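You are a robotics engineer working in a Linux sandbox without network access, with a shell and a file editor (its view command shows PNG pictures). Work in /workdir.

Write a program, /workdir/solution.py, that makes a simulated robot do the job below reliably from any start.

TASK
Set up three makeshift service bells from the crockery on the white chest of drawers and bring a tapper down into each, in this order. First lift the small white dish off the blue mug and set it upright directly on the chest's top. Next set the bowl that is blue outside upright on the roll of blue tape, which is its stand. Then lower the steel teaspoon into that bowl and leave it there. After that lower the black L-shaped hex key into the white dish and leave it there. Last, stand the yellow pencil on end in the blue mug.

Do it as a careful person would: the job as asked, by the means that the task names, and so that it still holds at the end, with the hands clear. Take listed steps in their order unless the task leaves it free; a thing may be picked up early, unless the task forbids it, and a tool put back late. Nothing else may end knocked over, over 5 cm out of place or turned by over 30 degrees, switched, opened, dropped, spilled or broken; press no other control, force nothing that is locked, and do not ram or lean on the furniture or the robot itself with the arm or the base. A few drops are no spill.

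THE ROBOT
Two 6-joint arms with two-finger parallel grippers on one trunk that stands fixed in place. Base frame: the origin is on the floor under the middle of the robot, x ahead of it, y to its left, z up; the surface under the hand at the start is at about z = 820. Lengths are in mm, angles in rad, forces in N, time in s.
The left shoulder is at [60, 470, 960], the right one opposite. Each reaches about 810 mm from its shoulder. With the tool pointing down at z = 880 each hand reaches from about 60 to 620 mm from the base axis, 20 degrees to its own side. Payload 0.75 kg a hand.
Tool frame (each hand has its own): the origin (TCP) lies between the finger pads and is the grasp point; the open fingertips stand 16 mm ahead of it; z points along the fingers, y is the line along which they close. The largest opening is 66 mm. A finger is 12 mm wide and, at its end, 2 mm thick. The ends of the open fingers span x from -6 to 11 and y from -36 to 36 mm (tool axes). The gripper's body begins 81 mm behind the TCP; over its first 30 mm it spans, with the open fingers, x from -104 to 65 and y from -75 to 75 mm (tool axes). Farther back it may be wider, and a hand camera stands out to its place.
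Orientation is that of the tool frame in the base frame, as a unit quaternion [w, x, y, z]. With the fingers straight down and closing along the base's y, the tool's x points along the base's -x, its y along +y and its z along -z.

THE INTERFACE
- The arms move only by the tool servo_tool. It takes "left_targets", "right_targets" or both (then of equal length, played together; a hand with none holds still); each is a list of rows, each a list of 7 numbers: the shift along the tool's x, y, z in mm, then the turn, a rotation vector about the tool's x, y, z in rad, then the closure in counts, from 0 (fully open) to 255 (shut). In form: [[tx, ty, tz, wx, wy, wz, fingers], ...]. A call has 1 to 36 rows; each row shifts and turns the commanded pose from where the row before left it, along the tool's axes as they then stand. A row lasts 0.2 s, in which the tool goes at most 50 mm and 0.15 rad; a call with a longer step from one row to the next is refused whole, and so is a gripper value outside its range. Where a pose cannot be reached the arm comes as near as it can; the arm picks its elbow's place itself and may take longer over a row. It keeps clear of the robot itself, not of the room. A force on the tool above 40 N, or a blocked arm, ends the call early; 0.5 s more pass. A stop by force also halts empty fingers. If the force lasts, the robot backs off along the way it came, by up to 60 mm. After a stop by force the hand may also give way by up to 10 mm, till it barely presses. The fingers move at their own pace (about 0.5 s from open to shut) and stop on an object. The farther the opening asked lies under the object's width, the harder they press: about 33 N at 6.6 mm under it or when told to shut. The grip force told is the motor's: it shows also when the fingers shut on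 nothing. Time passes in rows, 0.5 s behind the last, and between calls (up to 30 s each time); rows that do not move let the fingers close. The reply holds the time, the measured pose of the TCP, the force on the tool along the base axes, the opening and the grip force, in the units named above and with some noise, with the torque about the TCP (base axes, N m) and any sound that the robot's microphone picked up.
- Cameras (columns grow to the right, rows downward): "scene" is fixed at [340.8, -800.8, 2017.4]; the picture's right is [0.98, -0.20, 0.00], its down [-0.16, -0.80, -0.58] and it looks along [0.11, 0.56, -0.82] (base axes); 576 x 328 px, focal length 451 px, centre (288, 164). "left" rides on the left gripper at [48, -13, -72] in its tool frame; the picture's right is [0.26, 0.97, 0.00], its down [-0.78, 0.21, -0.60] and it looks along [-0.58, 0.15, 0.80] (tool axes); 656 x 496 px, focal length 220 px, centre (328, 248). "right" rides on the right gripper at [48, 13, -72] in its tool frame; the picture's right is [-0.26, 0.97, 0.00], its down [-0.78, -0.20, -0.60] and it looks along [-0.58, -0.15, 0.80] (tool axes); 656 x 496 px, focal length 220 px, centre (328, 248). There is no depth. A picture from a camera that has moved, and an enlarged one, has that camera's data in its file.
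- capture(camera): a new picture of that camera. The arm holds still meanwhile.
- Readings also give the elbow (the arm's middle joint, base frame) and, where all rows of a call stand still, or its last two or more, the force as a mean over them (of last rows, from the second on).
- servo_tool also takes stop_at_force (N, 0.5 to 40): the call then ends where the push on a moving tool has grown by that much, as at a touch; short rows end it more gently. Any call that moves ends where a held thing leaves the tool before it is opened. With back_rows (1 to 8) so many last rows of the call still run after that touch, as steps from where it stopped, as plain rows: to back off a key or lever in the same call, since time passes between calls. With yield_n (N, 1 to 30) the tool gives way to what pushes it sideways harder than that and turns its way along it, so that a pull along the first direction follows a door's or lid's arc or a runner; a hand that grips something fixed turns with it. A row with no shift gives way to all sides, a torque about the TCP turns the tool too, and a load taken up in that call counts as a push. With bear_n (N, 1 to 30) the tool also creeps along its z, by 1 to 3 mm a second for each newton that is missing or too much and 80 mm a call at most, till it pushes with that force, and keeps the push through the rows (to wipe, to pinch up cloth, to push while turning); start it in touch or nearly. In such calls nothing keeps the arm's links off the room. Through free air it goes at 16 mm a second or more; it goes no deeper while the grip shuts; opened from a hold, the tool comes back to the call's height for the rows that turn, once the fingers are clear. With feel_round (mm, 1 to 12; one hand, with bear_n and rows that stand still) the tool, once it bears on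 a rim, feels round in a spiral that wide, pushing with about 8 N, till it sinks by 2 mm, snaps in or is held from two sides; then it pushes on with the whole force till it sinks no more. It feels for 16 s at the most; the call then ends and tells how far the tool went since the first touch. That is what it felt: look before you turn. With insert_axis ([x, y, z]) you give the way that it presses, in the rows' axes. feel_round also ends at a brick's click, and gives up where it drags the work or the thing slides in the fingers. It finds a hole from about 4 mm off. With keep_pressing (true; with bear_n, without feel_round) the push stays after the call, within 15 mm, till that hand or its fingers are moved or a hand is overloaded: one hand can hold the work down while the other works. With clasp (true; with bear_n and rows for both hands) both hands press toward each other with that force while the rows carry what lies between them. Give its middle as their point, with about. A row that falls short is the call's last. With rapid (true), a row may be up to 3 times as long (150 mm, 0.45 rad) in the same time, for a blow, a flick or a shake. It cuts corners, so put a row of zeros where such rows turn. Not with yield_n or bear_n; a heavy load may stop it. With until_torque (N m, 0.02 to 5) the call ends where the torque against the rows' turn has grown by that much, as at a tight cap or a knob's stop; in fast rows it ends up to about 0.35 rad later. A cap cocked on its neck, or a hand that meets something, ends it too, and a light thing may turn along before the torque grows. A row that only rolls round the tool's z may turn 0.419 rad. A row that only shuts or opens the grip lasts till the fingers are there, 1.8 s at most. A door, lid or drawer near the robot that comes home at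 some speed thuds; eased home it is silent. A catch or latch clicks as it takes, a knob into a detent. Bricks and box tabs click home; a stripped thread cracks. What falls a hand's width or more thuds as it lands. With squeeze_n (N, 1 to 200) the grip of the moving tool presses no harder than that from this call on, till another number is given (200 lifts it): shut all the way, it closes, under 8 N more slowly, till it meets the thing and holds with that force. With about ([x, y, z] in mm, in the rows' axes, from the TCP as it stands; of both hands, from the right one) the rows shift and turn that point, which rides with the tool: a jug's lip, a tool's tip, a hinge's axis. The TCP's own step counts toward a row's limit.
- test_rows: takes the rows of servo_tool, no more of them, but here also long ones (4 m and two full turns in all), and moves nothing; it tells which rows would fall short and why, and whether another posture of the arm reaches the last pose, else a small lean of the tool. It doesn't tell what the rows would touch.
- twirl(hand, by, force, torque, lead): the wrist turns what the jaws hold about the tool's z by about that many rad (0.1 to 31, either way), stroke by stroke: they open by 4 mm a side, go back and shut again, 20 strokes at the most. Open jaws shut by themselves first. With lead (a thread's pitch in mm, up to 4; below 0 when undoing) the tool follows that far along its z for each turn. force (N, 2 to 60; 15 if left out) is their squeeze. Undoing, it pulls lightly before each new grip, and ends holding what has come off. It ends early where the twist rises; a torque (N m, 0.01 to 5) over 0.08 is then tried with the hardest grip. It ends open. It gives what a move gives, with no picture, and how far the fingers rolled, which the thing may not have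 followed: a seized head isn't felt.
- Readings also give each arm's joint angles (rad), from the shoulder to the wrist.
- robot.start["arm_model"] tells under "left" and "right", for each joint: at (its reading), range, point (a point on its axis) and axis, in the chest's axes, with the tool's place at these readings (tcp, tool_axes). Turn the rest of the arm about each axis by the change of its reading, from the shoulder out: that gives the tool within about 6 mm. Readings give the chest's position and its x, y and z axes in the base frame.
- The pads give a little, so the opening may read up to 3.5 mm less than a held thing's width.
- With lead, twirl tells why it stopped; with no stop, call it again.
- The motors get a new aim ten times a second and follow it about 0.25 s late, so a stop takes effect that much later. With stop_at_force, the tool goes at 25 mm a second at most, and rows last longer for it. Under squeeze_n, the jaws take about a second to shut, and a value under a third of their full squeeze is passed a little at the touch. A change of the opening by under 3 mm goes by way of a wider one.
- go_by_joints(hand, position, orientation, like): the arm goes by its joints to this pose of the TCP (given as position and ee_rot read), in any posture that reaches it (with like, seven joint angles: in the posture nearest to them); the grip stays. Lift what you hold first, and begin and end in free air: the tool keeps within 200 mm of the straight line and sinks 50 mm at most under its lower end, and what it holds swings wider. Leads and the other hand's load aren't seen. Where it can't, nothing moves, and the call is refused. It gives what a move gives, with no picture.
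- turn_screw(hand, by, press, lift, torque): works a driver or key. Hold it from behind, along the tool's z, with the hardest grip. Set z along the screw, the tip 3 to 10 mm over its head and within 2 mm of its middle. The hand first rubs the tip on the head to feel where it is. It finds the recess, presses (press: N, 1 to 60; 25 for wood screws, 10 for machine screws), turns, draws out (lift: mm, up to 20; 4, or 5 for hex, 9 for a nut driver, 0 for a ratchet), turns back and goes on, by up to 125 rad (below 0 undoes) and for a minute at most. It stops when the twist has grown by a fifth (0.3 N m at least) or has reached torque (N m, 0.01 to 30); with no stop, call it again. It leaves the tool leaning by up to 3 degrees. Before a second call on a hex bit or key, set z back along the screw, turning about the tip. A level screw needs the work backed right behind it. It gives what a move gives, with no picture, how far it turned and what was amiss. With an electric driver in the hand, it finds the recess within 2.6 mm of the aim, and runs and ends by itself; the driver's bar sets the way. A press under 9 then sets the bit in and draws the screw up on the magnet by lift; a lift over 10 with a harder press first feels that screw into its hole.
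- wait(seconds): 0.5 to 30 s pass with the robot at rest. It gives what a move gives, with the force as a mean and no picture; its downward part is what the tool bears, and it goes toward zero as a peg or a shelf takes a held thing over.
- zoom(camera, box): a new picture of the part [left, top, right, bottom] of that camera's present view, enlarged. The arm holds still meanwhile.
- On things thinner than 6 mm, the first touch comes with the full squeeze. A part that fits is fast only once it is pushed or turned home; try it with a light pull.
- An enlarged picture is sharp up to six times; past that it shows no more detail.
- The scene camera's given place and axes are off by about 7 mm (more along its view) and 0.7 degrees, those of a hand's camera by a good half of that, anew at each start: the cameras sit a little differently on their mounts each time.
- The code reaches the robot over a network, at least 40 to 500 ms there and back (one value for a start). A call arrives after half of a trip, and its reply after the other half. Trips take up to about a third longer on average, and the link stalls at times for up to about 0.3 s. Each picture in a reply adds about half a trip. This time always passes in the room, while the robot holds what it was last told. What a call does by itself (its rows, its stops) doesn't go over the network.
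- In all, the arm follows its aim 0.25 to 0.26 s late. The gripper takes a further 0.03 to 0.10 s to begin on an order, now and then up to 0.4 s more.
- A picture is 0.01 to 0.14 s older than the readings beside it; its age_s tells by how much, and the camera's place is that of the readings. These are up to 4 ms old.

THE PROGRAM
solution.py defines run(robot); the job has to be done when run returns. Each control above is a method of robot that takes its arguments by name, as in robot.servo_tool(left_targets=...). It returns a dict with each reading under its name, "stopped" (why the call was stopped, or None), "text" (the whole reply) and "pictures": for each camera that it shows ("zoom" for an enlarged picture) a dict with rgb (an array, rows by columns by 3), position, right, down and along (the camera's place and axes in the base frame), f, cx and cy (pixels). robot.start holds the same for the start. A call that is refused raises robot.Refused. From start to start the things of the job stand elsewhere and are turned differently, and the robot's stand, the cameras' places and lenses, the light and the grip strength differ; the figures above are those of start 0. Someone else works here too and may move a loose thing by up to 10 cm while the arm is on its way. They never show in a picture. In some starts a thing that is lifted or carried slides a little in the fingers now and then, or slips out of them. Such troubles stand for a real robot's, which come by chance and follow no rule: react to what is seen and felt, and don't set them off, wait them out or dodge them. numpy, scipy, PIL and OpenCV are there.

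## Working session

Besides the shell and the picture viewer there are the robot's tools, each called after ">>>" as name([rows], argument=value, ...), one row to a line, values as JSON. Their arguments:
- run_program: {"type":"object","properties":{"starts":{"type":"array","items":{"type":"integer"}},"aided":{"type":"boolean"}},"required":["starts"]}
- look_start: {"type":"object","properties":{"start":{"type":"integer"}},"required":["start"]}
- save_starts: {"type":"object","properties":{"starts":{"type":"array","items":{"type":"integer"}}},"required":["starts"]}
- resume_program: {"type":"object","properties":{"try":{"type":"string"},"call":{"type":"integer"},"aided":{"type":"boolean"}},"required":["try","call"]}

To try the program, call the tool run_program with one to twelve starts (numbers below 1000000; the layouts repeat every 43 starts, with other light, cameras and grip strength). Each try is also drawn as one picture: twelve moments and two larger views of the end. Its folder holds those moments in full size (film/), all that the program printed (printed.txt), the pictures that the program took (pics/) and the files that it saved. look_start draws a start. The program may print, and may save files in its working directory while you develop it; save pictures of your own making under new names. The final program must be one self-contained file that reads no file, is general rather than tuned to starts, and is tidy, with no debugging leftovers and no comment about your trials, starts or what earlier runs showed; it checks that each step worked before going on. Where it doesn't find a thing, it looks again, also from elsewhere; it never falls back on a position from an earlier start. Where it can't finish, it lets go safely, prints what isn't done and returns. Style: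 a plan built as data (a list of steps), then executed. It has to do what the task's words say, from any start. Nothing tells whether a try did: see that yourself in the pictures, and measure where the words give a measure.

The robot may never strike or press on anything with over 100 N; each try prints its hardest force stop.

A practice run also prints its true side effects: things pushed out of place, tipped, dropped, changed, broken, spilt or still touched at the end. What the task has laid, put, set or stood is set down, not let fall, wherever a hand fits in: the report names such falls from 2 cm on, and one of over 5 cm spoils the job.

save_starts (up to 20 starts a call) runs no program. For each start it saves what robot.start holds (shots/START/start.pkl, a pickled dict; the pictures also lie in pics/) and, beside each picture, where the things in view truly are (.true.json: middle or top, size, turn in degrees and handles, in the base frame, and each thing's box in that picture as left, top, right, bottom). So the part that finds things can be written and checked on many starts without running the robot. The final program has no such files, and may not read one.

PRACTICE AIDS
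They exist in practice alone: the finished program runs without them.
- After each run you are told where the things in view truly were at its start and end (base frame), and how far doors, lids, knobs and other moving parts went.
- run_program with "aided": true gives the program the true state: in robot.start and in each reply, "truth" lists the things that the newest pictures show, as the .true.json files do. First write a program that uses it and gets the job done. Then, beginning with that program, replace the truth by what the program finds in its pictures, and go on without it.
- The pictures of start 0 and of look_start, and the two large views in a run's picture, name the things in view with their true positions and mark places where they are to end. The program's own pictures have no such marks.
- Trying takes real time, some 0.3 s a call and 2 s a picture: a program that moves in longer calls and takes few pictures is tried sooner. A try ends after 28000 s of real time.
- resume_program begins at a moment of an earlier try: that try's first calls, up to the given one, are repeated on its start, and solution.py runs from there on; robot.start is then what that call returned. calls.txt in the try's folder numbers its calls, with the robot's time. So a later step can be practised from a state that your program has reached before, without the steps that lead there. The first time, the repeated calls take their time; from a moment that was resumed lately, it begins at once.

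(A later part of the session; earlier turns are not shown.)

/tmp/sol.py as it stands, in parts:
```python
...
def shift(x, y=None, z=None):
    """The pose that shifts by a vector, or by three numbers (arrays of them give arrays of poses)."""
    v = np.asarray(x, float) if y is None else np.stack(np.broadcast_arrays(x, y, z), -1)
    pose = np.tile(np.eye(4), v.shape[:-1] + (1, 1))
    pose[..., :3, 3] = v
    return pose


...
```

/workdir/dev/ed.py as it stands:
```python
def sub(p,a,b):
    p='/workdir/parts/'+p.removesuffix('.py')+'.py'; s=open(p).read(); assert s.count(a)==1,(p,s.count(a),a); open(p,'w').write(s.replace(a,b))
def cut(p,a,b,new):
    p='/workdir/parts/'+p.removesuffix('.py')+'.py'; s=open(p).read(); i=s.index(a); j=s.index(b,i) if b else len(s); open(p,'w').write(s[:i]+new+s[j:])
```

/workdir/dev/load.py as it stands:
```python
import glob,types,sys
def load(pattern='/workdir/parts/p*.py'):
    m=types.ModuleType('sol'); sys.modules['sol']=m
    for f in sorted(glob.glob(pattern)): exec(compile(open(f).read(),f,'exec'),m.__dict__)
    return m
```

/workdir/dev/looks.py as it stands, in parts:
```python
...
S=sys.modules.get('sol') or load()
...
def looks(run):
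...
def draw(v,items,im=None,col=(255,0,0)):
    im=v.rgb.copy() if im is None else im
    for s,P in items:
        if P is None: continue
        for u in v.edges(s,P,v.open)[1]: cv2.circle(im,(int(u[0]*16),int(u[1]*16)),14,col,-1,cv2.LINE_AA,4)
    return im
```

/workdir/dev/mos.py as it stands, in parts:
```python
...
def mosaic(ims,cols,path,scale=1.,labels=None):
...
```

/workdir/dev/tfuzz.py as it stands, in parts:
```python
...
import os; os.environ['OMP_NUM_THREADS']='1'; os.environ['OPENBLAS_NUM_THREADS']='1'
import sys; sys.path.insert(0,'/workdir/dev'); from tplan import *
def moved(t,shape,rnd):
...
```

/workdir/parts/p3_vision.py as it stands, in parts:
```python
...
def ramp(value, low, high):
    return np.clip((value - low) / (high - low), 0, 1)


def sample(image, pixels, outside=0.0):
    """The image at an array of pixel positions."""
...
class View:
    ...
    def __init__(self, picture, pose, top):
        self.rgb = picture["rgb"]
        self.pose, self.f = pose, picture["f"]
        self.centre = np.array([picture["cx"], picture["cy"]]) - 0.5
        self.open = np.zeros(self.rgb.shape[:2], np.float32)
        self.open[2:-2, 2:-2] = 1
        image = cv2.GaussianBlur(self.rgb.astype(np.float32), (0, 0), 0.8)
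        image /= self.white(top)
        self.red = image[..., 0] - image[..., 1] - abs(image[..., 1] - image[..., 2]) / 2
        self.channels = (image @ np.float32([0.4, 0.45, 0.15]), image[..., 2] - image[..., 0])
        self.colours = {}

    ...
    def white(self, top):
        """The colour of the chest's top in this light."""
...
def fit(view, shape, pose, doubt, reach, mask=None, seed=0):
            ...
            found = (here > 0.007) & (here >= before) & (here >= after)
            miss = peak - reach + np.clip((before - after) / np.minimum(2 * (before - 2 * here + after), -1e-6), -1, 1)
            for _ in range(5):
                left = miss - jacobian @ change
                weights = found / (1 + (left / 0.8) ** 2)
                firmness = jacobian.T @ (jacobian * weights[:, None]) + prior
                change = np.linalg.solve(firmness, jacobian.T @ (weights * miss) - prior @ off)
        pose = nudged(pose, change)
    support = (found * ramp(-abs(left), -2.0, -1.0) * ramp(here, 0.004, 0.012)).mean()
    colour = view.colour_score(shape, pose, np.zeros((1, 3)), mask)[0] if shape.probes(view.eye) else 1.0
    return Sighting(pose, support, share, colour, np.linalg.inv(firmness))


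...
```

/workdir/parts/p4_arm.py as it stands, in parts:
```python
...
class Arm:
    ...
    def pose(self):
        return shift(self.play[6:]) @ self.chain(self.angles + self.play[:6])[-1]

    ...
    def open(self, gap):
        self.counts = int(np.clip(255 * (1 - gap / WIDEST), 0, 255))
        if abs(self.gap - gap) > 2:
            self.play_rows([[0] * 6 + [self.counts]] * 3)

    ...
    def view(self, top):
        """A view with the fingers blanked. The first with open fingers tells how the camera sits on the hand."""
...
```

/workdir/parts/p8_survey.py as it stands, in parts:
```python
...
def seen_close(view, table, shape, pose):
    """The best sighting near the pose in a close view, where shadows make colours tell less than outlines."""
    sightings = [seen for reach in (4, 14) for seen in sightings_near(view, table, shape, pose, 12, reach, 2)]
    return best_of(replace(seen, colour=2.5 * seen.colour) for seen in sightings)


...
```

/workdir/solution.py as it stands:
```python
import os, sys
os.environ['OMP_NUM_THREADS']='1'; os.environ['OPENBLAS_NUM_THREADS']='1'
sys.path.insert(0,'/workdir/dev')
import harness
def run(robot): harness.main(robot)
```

View /tmp/m.png

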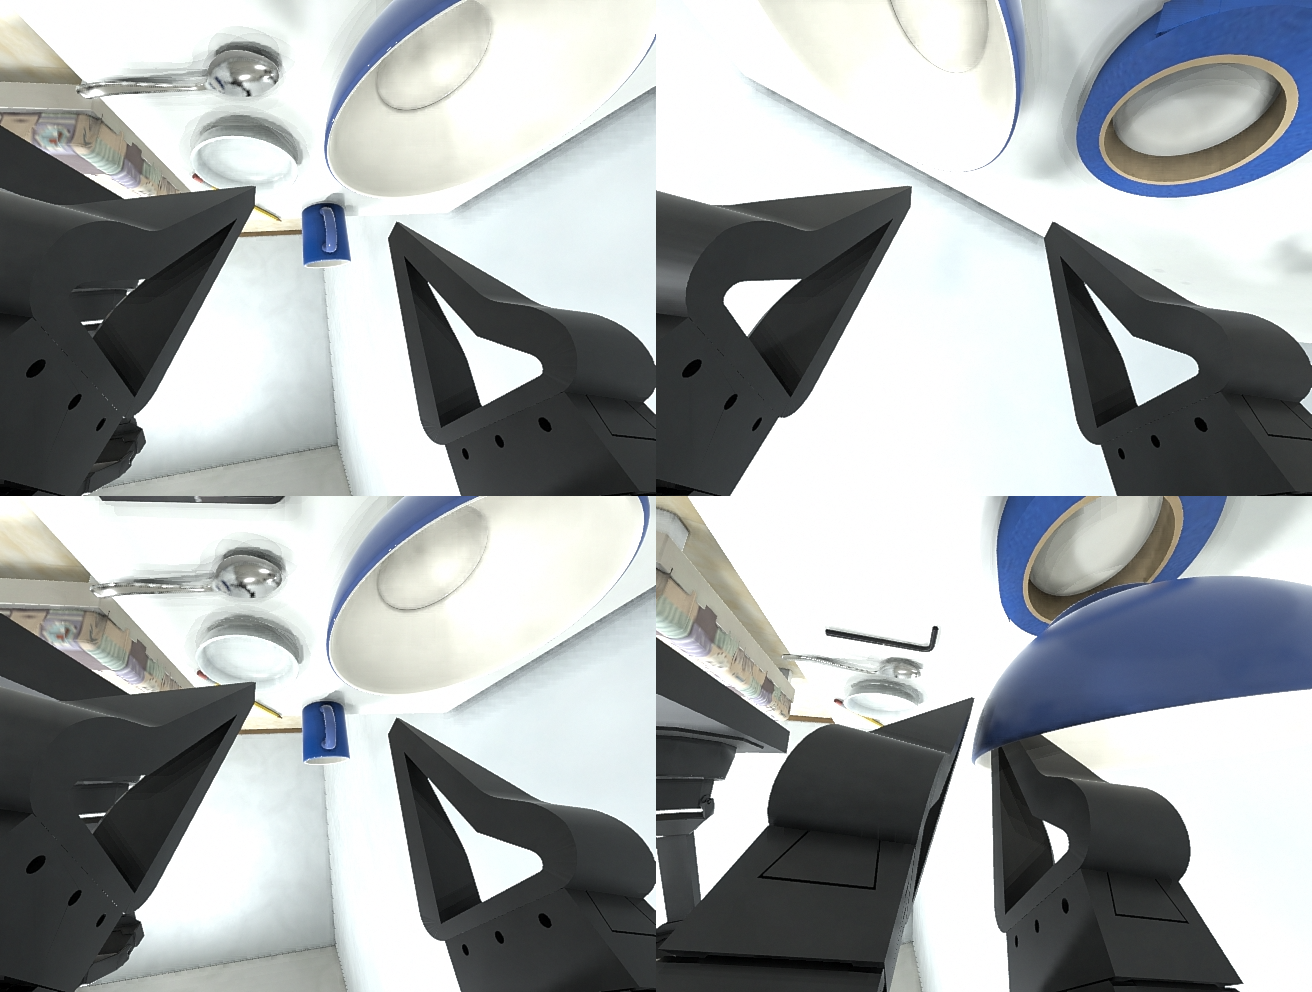

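```bash
cd /workdir && cat > /tmp/ed3.py <<'EOF'
import sys; sys.path.insert(0,'/workdir/dev')
from ed import *
sub('p3_vision','''        image /= self.white(top)
''','''        self.glare = (image.min(-1) > 248).astype(np.float32)
        image /= self.white(top)
''')
sub('p3_vision','''    support = (found * ramp(-abs(left), -2.0, -1.0) * ramp(here, 0.004, 0.012)).mean()
''','''    telling = 1 - ~found * sample(view.glare, pixels) / 2   # in glare, a missing edge means less
    support = (found * ramp(-abs(left), -2.0, -1.0) * ramp(here, 0.004, 0.012)).sum() / telling.sum()
''')
EOF
python /tmp/ed3.py; cat > /tmp/e4.py <<'EOF'
import os; os.environ['OMP_NUM_THREADS']='1'; os.environ['OPENBLAS_NUM_THREADS']='1'
import sys; sys.path.insert(0,'/workdir/dev')
from looks import *
for n,a,v,t,T in looks('036_start137'):
    if n in(93,98,147,158,161):
        P=t.things[S.BOWL]; s=S.seen_close(v,t,S.BOWL,P); old=S.shift(564,-61,820); o=S.seen_close(v,t,S.BOWL,old)
        print(n,'%.2f %.2f'%(s.support,s.share),s.pose[:3,3]-P[:3,3],' stale %.2f'%o.quality)
    if n>161: break
EOF
python /tmp/e4.py
```

```text
93 0.72 0.81 [-0.2 -0.3  0.1]  stale 0.73
98 0.87 0.88 [-1.1 -0.6 -0.1]  stale 0.19
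147 0.57 0.61 [ 0.2  0.2 -0.1]  stale 0.58
158 0.80 0.87 [-0.7 -0.   0.6]  stale 0.78
161 0.94 0.76 [-0.8 -0.1  0.3]  stale 0.92
```

```bash
cd /workdir && grep -E "find pencil" runs/034_start113/notes.txt runs/036_start132/notes.txt runs/035_start110/notes.txt | cut -c1-170; cat > /tmp/e4.py <<'EOF'
import os; os.environ['OMP_NUM_THREADS']='1'; os.environ['OPENBLAS_NUM_THREADS']='1'
import sys,re; sys.path.insert(0,'/workdir/dev')
from looks import *
ims=[]
for run in('034_start113','036_start132'):
  ns=[int(l.split()[0]) for l in open('/workdir/runs/%s/notes.txt'%run) if 'find pencil' in l]
  for n,a,v,t,T in looks(run):
    if n in ns:
        P=t.things[S.PENCIL]; s=S.seen_close(v,t,S.PENCIL,P)
        print(n,'%.2f %.2f'%(s.support,s.share),s.pose[:3,3]-P[:3,3]); ims.append(draw(v,[(S.PENCIL,s.pose)])[:330])
mosaic(ims,2,'/tmp/m.png')
EOF
python /tmp/e4.py
```

```text
runs/034_start113/notes.txt: 181 find pencil 0.73/0.94/1.50 [ 2.9 21.4 -0.   0.  -0.  -0.1]  @ [392   5] z[820 828] y-99 t0
runs/034_start113/notes.txt: 183 find pencil 0.48/1.00/1.88 [ -3.2 -22.7   0.1   0.   -0.    0.2]  @ [392   5] z[820 828] y-99 t0
runs/036_start132/notes.txt: 191 find pencil 0.91/1.00/2.25 [ 1.  -2.5 -0.3  0.   0.  -0. ]  @ [452  12] z[820 828] y-66 t0
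runs/036_start132/notes.txt: 194 find pencil 0.64/1.00/2.25 [ 0.6  0.  -0.3  0.   0.   0.5]  @ [452  12] z[820 828] y-66 t0
runs/035_start110/notes.txt: 195 find pencil 0.84/0.91/2.25 [ 2.3  1.  -0.2 -0.   0.  -0.3]  @ [397 -43] z[820 828] y-155 t0
runs/035_start110/notes.txt: 198 find pencil 0.66/1.00/2.24 [ 0.6  0.1 -0.1 -0.   0.  -0.2]  @ [397 -43] z[820 828] y-155 t0
181 0.61 1.00 [ 0.  -0.1 -0.3]
183 0.48 1.00 [-0.1 -2.  -0. ]
191 0.89 1.00 [-0.1  0.1 -0.4]
194 0.65 1.00 [ 0.1 -0.  -0.3]
```

View /tmp/m.png

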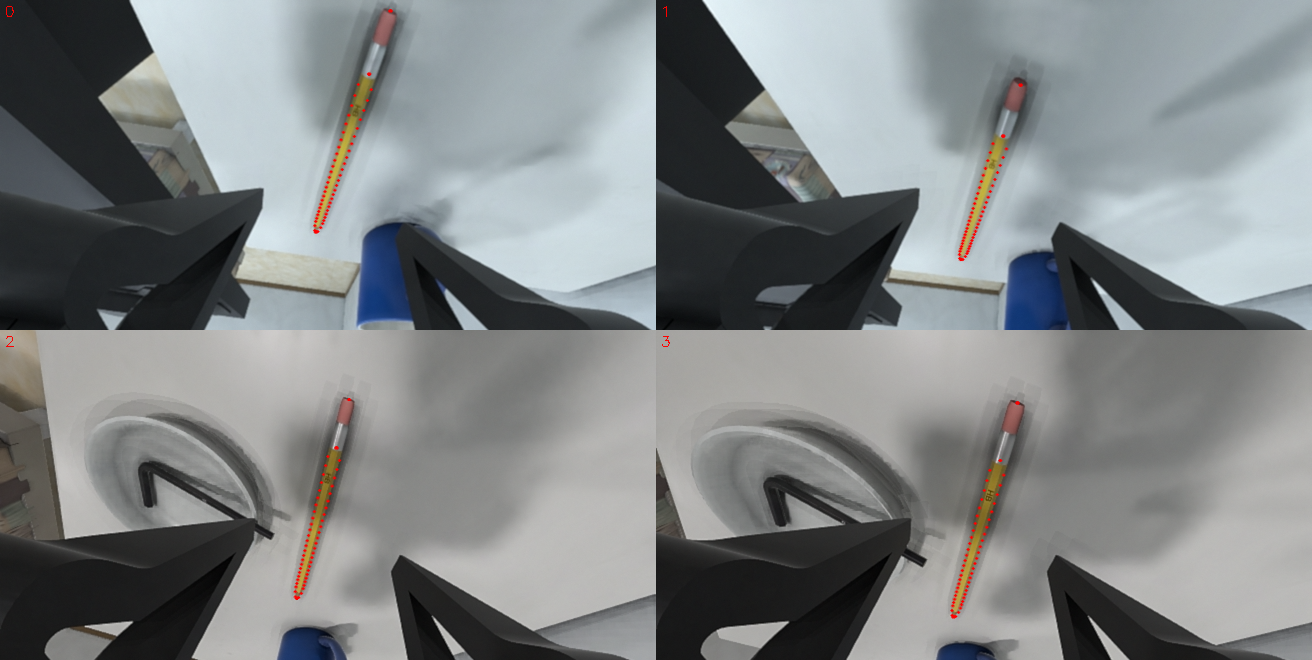

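```bash
cd /workdir && ls && ls parts dev bak && wc -l parts/* && cat dev/build.py
```

```text
bak
dev
out
parts
pics
runs
shots
solution.py
start0
bak:
parts_a
parts_b
parts_c
parts_d
parts_e
parts_f
parts_g
solution_fallback1.py
solution_fallback2.py
solution_fallback3.py
solution_fallback4.py

dev:
__pycache__
build.py
bw.py
cal.py
ed.py
exp.py
exp_bowl.py
exp_dish.py
exp_dish2.py
exp_far.py
exp_lean.py
exp_sweep.py
exp_touch.py
harness.py
kin.py
load.py
looks.py
mos.py
plot.py
resume.py
rp.py
rs.py
sm.py
stub.py
stub_copy.py
sv.py
tfuzz.py
tplan.py
tr.py
treg.py
tsurvey.py
tsv.py
v.py

parts:
p1_geometry.py
p2_shapes.py
p3_vision.py
p4_arm.py
p5_map.py
p6_plan.py
p7_steps.py
p8_survey.py
p9_job.py
  115 parts/p1_geometry.py
  288 parts/p2_shapes.py
  262 parts/p3_vision.py
  364 parts/p4_arm.py
   92 parts/p5_map.py
  265 parts/p6_plan.py
   27 parts/p7_steps.py
  216 parts/p8_survey.py
  295 parts/p9_job.py
 1924 total
"""Joins the parts into the self-contained program, without the development notes."""
import glob,re,ast,sys
src='\n\n\n'.join(open(f).read().strip('\n') for f in sorted(glob.glob('/workdir/parts/p*.py')))+'\n'
src=''.join(l for l in src.splitlines(True) if not re.match(r'\s*note\(',l))
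src=re.sub(r'\n{4,}','\n\n\n',src)
assert 'note(' not in src; ast.parse(src)
open(sys.argv[1] if len(sys.argv)>1 else '/workdir/solution.py','w').write(src)
print(src.count('\n'),'lines; long:',[i+1 for i,l in enumerate(src.splitlines()) if len(l)>120])
```

```bash
cd /workdir && cp -r parts bak/parts_h && python dev/build.py && cp solution.py bak/solution_fallback5.py && sed -n 1,420p solution.py
```

```text
1900 lines; long: []
"""Sets up three service bells: dish, bowl and mug, each with its tapper.

The scene camera maps the chest's top. Each step of PLAN is then planned on that map, steered by the
camera of the working hand, and checked in a new survey before the next one begins.
Lengths are in mm and angles in rad; poses are 4 x 4 matrices in the base frame.
"""
from collections import Counter
from contextlib import suppress
from dataclasses import dataclass, replace
from itertools import islice, product

import cv2
import numpy as np
from scipy.spatial.transform import Rotation

# ---------------------------------------------------------------- geometry

UP = np.array([0.0, 0.0, 1.0])
DEG = np.pi / 180


def unit(v):
    v = np.asarray(v, float)
    return v / np.maximum(np.linalg.norm(v, axis=-1, keepdims=True), 1e-9)


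def shift(x, y=None, z=None):
    """The pose that shifts by a vector, or by three numbers (arrays of them give arrays of poses)."""
    v = np.asarray(x, float) if y is None else np.stack(np.broadcast_arrays(x, y, z), -1)
    pose = np.tile(np.eye(4), v.shape[:-1] + (1, 1))
    pose[..., :3, 3] = v
    return pose


def turn(axis, angle):
    """The pose that turns about the axis 'x', 'y' or 'z'."""
    i, j = {"x": (1, 2), "y": (2, 0), "z": (0, 1)}[axis]
    pose = np.tile(np.eye(4), np.shape(angle) + (1, 1))
    pose[..., i, i] = pose[..., j, j] = np.cos(angle)
    pose[..., j, i] = np.sin(angle)
    pose[..., i, j] = -np.sin(angle)
    return pose


def inverse(pose):
    return np.linalg.inv(pose)


def place(pose, points):
    """Points given in the frame of a pose (or of several), in the frame that the pose is given in."""
    return np.asarray(points, float) @ np.swapaxes(pose[..., :3, :3], -1, -2) + pose[..., None, :3, 3]


def nudged(pose, change):
    """The pose shifted by change[:3] and turned about its own origin by the rotation vector change[3:]."""
    new = pose.copy()
    new[:3, 3] += change[:3]
    new[:3, :3] = Rotation.from_rotvec(change[3:]).as_matrix() @ pose[:3, :3]
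    return new


def difference(new, old):
    """The change for which nudged(old, change) is new."""
    return np.r_[new[:3, 3] - old[:3, 3], Rotation.from_matrix(new[:3, :3] @ old[:3, :3].T).as_rotvec()]


def lever(arm):
    """Converts a small change about a pivot into the change about the point at `arm` from it."""
    matrix = np.eye(6)
    matrix[:3, 3:] = np.cross(arm, np.eye(3))
    return matrix


def spread(*sigmas):
    return np.diag(np.square(sigmas))


def apart(a, b):
    """The level distance between two poses."""
    return np.linalg.norm(a[..., :2, 3] - b[..., :2, 3], axis=-1)


def lean(pose):
    return np.arccos(np.clip(pose[..., 2, 2], -1, 1))


def unspun(pose, like):
    """The pose, turned about its own z till it is nearest to the other."""
    rest = inverse(pose) @ like
    return pose @ turn("z", np.arctan2(rest[1, 0] - rest[0, 1], rest[0, 0] + rest[1, 1]))


def to_polyline(points, corners):
    """The distances of points from a line through the corners."""
    least = np.inf
    for a, b in zip(corners[:-1], corners[1:]):
        off = points - a
        off = off - np.clip(off @ (b - a) / ((b - a) @ (b - a)), 0, 1)[..., None] * (b - a)
        least = np.minimum(least, np.einsum("...i,...i", off, off))
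    return np.sqrt(least)


def along_polyline(corners, step):
    """Points about a step apart on a line through the corners, whose further columns are blended too."""
    corners = np.asarray(corners, float)
    run = np.r_[0, np.cumsum(np.linalg.norm(np.diff(corners[:, :3], axis=0), axis=1))]
    at = np.linspace(0, run[-1], int(np.ceil(run[-1] / step)) + 1)
    return np.column_stack([np.interp(at, run, column) for column in corners.T])


def around(radius, height, count):
    angle = np.arange(count) * 2 * np.pi / count
    return np.column_stack([radius * np.cos(angle), radius * np.sin(angle), np.full(count, float(height))])


# ---------------------------------------------------------------- the things
#
# A thing's frame has its origin on the surface that it rests on, under its middle, with z up.
# Its outline, seen from an eye, is a table with a row for each point of it: the point, the outward
# normal of the plane of sight, the channel that shows the edge and the sign of its step outward
# (0 for either). Its probes are points that must show a certain colour. Of a thing that is handled,
# `opening` is the gap with which the fingers come, `thickness` the range of the gap in a sound grip,
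# and `leverage` the most (see Arm.leverage) at which an arm can lift it.

TOP = 820.0                             # height of the chest's top
HALF_TOP = np.array([225.0, 450.0])     # half its depth and width
LIGHT, BLUE = 0, 1


def edge_rows(points, normals, channel, sign):
    return np.column_stack([points, normals, np.full((len(points), 2), (channel, sign))])


def curve_edge(eye, points, tangents, outward, channel, sign):
    normals = unit(np.cross(tangents, eye - points))
    return edge_rows(points, normals * np.sign((normals * outward).sum(1))[:, None], channel, sign)


def line_edge(eye, a, b, outward, channel, sign, count):
    points = a + (b - a) * np.linspace(0.06, 0.94, count)[:, None]
    return curve_edge(eye, points, b - a, outward, channel, sign)


def ring_edge(eye, radius, height, channel, sign, count, side=0):
    """A level circle, or only its near (side 1) or far (side -1) part."""
    points = around(radius, height, count)
    outward = unit(points * [1, 1, 0])
    normals = unit(np.cross(np.cross(UP, outward), eye - points)) * np.sign(eye[2] - height)
    return edge_rows(points, normals, channel, sign)[side * ((eye - points) * outward).sum(1) >= 0]


def flank_edge(eye, profile, channel, sign, count):
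    """Both flanks of a body of revolution whose profile is given as (radius, height), from below."""
    radii, heights = np.transpose(profile)
    height = np.linspace(heights[0], heights[-1], count + 2)[1:-1]
    radius = np.interp(height, heights, radii)
    slope = (np.interp(height + 3, heights, radii) - np.interp(height - 3, heights, radii)) / 6
    cosine = (radius + slope * (eye[2] - height)) / max(np.hypot(*eye[:2]), 1.0)
    rows = []
    for way in (1, -1):
        angle = np.arctan2(eye[1], eye[0]) + way * np.arccos(np.clip(cosine, -1, 1))
        points = np.column_stack([radius * np.cos(angle), radius * np.sin(angle), height])
        normals = unit(np.column_stack([np.cos(angle), np.sin(angle), -slope]))
        rows.append(edge_rows(points, normals, channel, sign)[abs(cosine) < 0.95])
    return np.vstack(rows)


def rod_edge(eye, a, b, channel, sign, count):
    """Both sides of a round rod between two ends, each given as (x, y, z, radius)."""
    a, b = np.array(a, float), np.array(b, float)
    axis = a + (b - a) * np.linspace(0.04, 0.96, count)[:, None]
    normals = unit(np.cross((b - a)[:3], eye - axis[:, :3]))
    return np.vstack([edge_rows(axis[:, :3] + way * axis[:, 3:] * normals, way * normals, channel, sign)
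                      for way in (1, -1)])


def end_edge(eye, end, outward, channel, sign):
    """The end of a rod; it counts four times, as nothing else tells the place along the rod."""
    points = np.tile(np.array(end, float), (4, 1))
    return curve_edge(eye, points, np.cross(outward, eye - points), outward, channel, sign)


def near_side(eye, radius, height):
    points = around(radius, height, 24)
    return points[unit(points * [1, 1, 0]) @ unit(eye * [1, 1, 0]) > 0.45]


class Round:
    """A body of revolution: its section is a line of (radius, height) with a half thickness.

    Its grips pinch the wall: the fingertips' radius and height, and the tool's outward and sideways lean in degrees.
    """
    lies = faces = shift(0, 0, [0])
    least_share, leverage, berth = 0.5, np.inf, 0

    def __init__(self):
        self.section = np.array(self.section, float)
        self.radius, self.height = self.section.max(0) + self.half
        rings = along_polyline(np.column_stack([self.section, np.zeros(len(self.section))]), 14)[:, :2]
        points = np.vstack([around(r, z, max(1, int(r / 2.2))) for r, z in rings])
        self.balls = np.column_stack([points, np.full(len(points), self.half)])
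        self.hull = np.vstack([around(r + self.half, z + way * self.half, 24)
                               for r, z in self.section for way in (-1, 1)])

    def distance(self, points):
        flat = np.stack([np.hypot(points[..., 0], points[..., 1]), points[..., 2]], -1)
        return to_polyline(flat, self.section) - self.half


class Slim:
    """A long thing: its spine is a line of (x, y, z, radius). It is gripped at its holds, with any of the tilts."""
    lies, faces = turn("z", np.arange(120) * 3 * DEG), shift(0, 0, [0])
    rolls = (0,)    # about its length, in degrees, when one end is off the ground
    least_share, leverage = 0.6, np.inf
    berth = 7       # extra room that everything else leaves it, as a fingertip's touch can flick it away
    tilts, opening, thickness = (-45, -30, -15, 0, 15, 30, 45), 30, (3, 11)

    def __init__(self):
        self.spine = np.array(self.spine, float)
        self.balls = along_polyline(self.spine, 7)
        self.radius = np.hypot(*self.spine[:, :2].T).max() + 3
        self.height = self.spine[:, 2].max() + 3
        self.hull = np.vstack([self.balls[:, :3] + way * self.balls[:, 3:] for way in (*np.eye(3), *-np.eye(3))])

    def distance(self, points):
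        return np.min([to_polyline(points, pair[:, :3]) - pair[:, 3].mean()
                       for pair in np.stack([self.spine[:-1], self.spine[1:]], 1)], 0)


class Dish(Round):
    name = "dish"
    section, half = [(0, 2), (36, 2), (43, 7), (46, 13), (48, 21)], 2.0
    grips = [(45.0, 9.8, 17, tilt) for tilt in (-45, -30, -15, 0, 15, 30, 45)]
    opening, thickness = 30, (1, 9)

    def outline(self, eye):
        return np.vstack([ring_edge(eye, 49.5, 22, LIGHT, -1, 72, side=1),
                          ring_edge(eye, 49.5, 22, LIGHT, 0, 72, side=-1)])

    def probes(self, eye):
        return [("pale", np.vstack([around(40, 22, 10), around(20, 22, 5)]))]


class Bowl(Round):
    name = "bowl"
    section, half = [(0, 7), (30, 7), (31, 2), (31, 7), (45, 14), (57, 24), (65, 36), (70, 50), (73, 66)], 2.0
    grips = [(66.4, 40, 18, 0), (66.8, 41, 17, -15), (67.5, 43, 16, -30), (68, 44, 15, -38), (68.2, 45, 15, -45)]
    opening, thickness, leverage = 36, (6.5, 16), 1200.0

    def outline(self, eye):
        return ring_edge(eye, 73.3, 67.5, LIGHT, -1, 90)

    def probes(self, eye):
        return [("pale", np.vstack([around(64, 67, 12), around(30, 67, 6)]))]


class Tape(Round):
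    name = "tape"
    section, half = [(42, 4), (51, 4), (51, 21), (42, 21), (42, 4)], 4.0
    least_share = 0.25

    def outline(self, eye):
        return np.vstack([ring_edge(eye, 55, 25, BLUE, -1, 48, side=-1), ring_edge(eye, 41, 25, BLUE, 1, 40),
                          ring_edge(eye, 55, 0.3, BLUE, -1, 48, side=1),
                          flank_edge(eye, [(55, 0), (55, 25)], BLUE, -1, 3)])

    def probes(self, eye):
        return [("blue", np.vstack([around(48, 25, 16), near_side(eye, 55, 10)])), ("not blue", around(28, 25, 8)),
                ("not blue", near_side(eye, 66, 0))]


class Mug(Round):
    name = "mug"
    section, half = [(0, 3), (36.5, 3), (36.5, 92.5)], 2.5
    handle = np.array([(40, 0, 80), (58, 0, 81), (70, 0, 68), (71, 0, 48), (60, 0, 32), (40, 0, 26)], float)

    def __init__(self):
        super().__init__()
        self.radius = 78

    def distance(self, points):
        return np.minimum(super().distance(points), to_polyline(points, self.handle) - 8)

    def outline(self, eye):
        return np.vstack([ring_edge(eye, 37, 1.5, BLUE, -1, 40, side=1), ring_edge(eye, 37.5, 94, BLUE, 1, 40),
                          flank_edge(eye, [(37.5, 3), (39.3, 92)], BLUE, -1, 12)])

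    def probes(self, eye):
        return [("bluish", np.vstack([near_side(eye, 37.5, height) for height in (12, 30, 50)]))]


class Bottle(Round):
    name = "bottle"
    section, half = [(0, 16), (16, 16), (16, 140), (0, 200)], 16.0
    least_share = 1.0

    def outline(self, eye):
        return np.vstack([ring_edge(eye, 15.5, 216, BLUE, 1, 24, side=-1),
                          ring_edge(eye, 15.5, 203, BLUE, 1, 24, side=1)])

    def probes(self, eye):
        return [("yellow", around(9, 215, 8)), ("not yellow", around(32, 212, 12))]


class Spoon(Slim):
    name = "spoon"
    spine = [(-66, 0, 2.5, 3), (-48, 0, 3, 3), (0, 0, 10, 2.5), (24, 0, 11, 2.5), (40, 0, 8, 8), (60, 0, 8, 8)]
    holds, thickness = (-40, -30, -18, -6), (1, 11)     # the fingers may roll it onto its edge

    def outline(self, eye):
        angle = np.linspace(-2.7, 2.7, 24)
        head = np.column_stack([49.5 + 22 * np.cos(angle), 14.2 * np.sin(angle), np.full(24, 9.0)])
        tangents = np.column_stack([-22 * np.sin(angle), 14.2 * np.cos(angle), np.zeros(24)])
        return np.vstack([curve_edge(eye, head, tangents, head - [48, 0, 9], LIGHT, 0),
                          rod_edge(eye, (-66, 0, 2, 4.4), (-45, 0, 3, 4.4), LIGHT, 0, 4),
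                          rod_edge(eye, (-42, 0, 3.3, 4.2), (18, 0, 12, 2.4), LIGHT, 0, 11),
                          end_edge(eye, (-70, 0, 2), -np.eye(3)[0], LIGHT, 0)])

    def probes(self, eye):
        axis = along_polyline(self.spine[:4, :3], 9)
        beside = np.vstack([axis[:-1] + [0, 17, 0], axis[:-1] - [0, 17, 0], [(-82, 0, 0)],
                            around(30, 6, 8)[[0, 1, 2, 6, 7]] * [1.3, 1, 1] + [49, 0, 0]])
        head = np.vstack([around(5, 8, 5), around(10.5, 9, 12)]) * [1.6, 1, 1] + [49, 0, 0]
        return [("steel", head), ("steel", axis), ("not steel", beside)]


class Key(Slim):
    """The short leg is at the +x end and points along +y; with the other face up, the frame's z points down."""
    name = "hex key"
    spine = [(-45, 0, 2.5, 2.7), (38, 0, 2.5, 2.7), (45, 7, 2.5, 2.7), (45, 31, 2.5, 2.7)]
    faces = shift(0, [0, 31], [0, 5]) @ turn("x", [0, np.pi])
    lies = np.vstack([Slim.lies @ face for face in faces])
    rolls = (0, -30, -65, -115, -150, 180)
    holds, opening = (-20, -8, 6), 26

    def outline(self, eye):
        return np.vstack([rod_edge(eye, (-47, 0, 2.5, 2.7), (37, 0, 2.5, 2.7), LIGHT, 1, 16),
                          rod_edge(eye, (45, 8, 2.5, 2.7), (45, 33, 2.5, 2.7), LIGHT, 1, 7),
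                          end_edge(eye, (-47.5, 0, 2.5), -np.eye(3)[0], LIGHT, 1),
                          end_edge(eye, (45, 33.5, 2.5), np.eye(3)[1], LIGHT, 1)])

    def probes(self, eye):
        long_leg, short_leg = along_polyline(self.spine[:2, :3], 7), along_polyline(self.spine[2:, :3], 5)
        beside = np.vstack([long_leg[:-1] + [0, 10, 0], long_leg - [0, 10, 0], short_leg + [10, 0, 0]])
        beyond = along_polyline([(-59, 0, 2.5), (-53, 0, 2.5)], 3)
        return [("black", long_leg), ("black", short_leg), ("not black", beside), ("not black", beyond)]


class Pencil(Slim):
    """The point is at the +x end."""
    name = "pencil"
    spine = [(-83, 0, 3.7, 3.8), (74, 0, 3.7, 3.8), (87, 0, 3.7, 1)]
    holds, tilts = (-40, -28, 28, 40), (-45, -35, -25, -12, 0, 12, 25, 35, 45)

    def outline(self, eye):
        return np.vstack([rod_edge(eye, (-63, 0, 3.7, 3.7), (74, 0, 3.7, 3.7), BLUE, 1, 24),
                          rod_edge(eye, (76, 0, 3.7, 3.3), (85, 0, 3.7, 1.7), BLUE, 1, 2),
                          end_edge(eye, (-63.5, 0, 3.7), -np.eye(3)[0], BLUE, 1),
                          end_edge(eye, (-86.5, 0, 3.7), -np.eye(3)[0], BLUE, 1),
                          end_edge(eye, (86.5, 0, 3.7), np.eye(3)[0], BLUE, 1)])

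    def probes(self, eye):
        axis = along_polyline([(-59, 0, 3.7), (75, 0, 3.7)], 8)
        return [("yellow", axis), ("not yellow", np.vstack([axis[::2] + [0, 12, 0], axis[::2] - [0, 12, 0]])),
                ("pink", along_polyline([(-84, 0, 3.7), (-80, 0, 3.7)], 2)), ("yellow", axis[[0, 0, -1, -1]])]


class Chest:
    """The slab of the chest's top; the frame's origin is the middle of its upper face."""
    name = "chest"

    def outline(self, eye):
        corners = np.array([(-1, -1, 0), (1, -1, 0), (1, 1, 0), (-1, 1, 0)]) * [*HALF_TOP, 0]
        rows = []
        for a, b in zip(corners, np.roll(corners, -1, 0)):
            count, facing = int(np.linalg.norm(b - a) / 18), unit(eye - a) @ unit(a + b) > 0.1
            rows.append(line_edge(eye, a, b, a + b, LIGHT, 0, count))
            if facing:
                rows.append(line_edge(eye, a - 20 * UP, b - 20 * UP, -UP, LIGHT, -1, count // 2))
        return np.vstack(rows)

    def probes(self, eye):
        inside = np.array([(x, y, 0) for x in (-0.9, 0, 0.9) for y in np.linspace(-0.95, 0.95, 9)])
        return [("pale", inside * [*HALF_TOP, 0])]


class Edges:
    """Outlines given in the base frame, taken together as one shape at a pose that has no turn."""

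    def __init__(self, rows, pose):
        self.rows = rows - np.r_[pose[:3, 3], np.zeros(5)]

    def outline(self, eye):
        return self.rows.copy()

    def probes(self, eye):
        return []


DISH, BOWL, TAPE, MUG, BOTTLE = Dish(), Bowl(), Tape(), Mug(), Bottle()
SPOON, KEY, PENCIL, CHEST = Spoon(), Key(), Pencil(), Chest()


# ---------------------------------------------------------------- seeing

def ramp(value, low, high):
    return np.clip((value - low) / (high - low), 0, 1)


def sample(image, pixels, outside=0.0):
    """The image at an array of pixel positions."""
    flat = pixels.reshape(-1, 2).astype(np.float32)
    padded = np.zeros((len(flat) // 1024 + 1, 1024, 2), np.float32)
    padded.reshape(-1, 2)[:len(flat)] = flat
    values = cv2.remap(image, padded, None, cv2.INTER_LINEAR, borderValue=outside)
    return values.reshape(-1)[:len(flat)].reshape(pixels.shape[:-1])


def camera_pose(picture):
    pose = shift(picture["position"])
```

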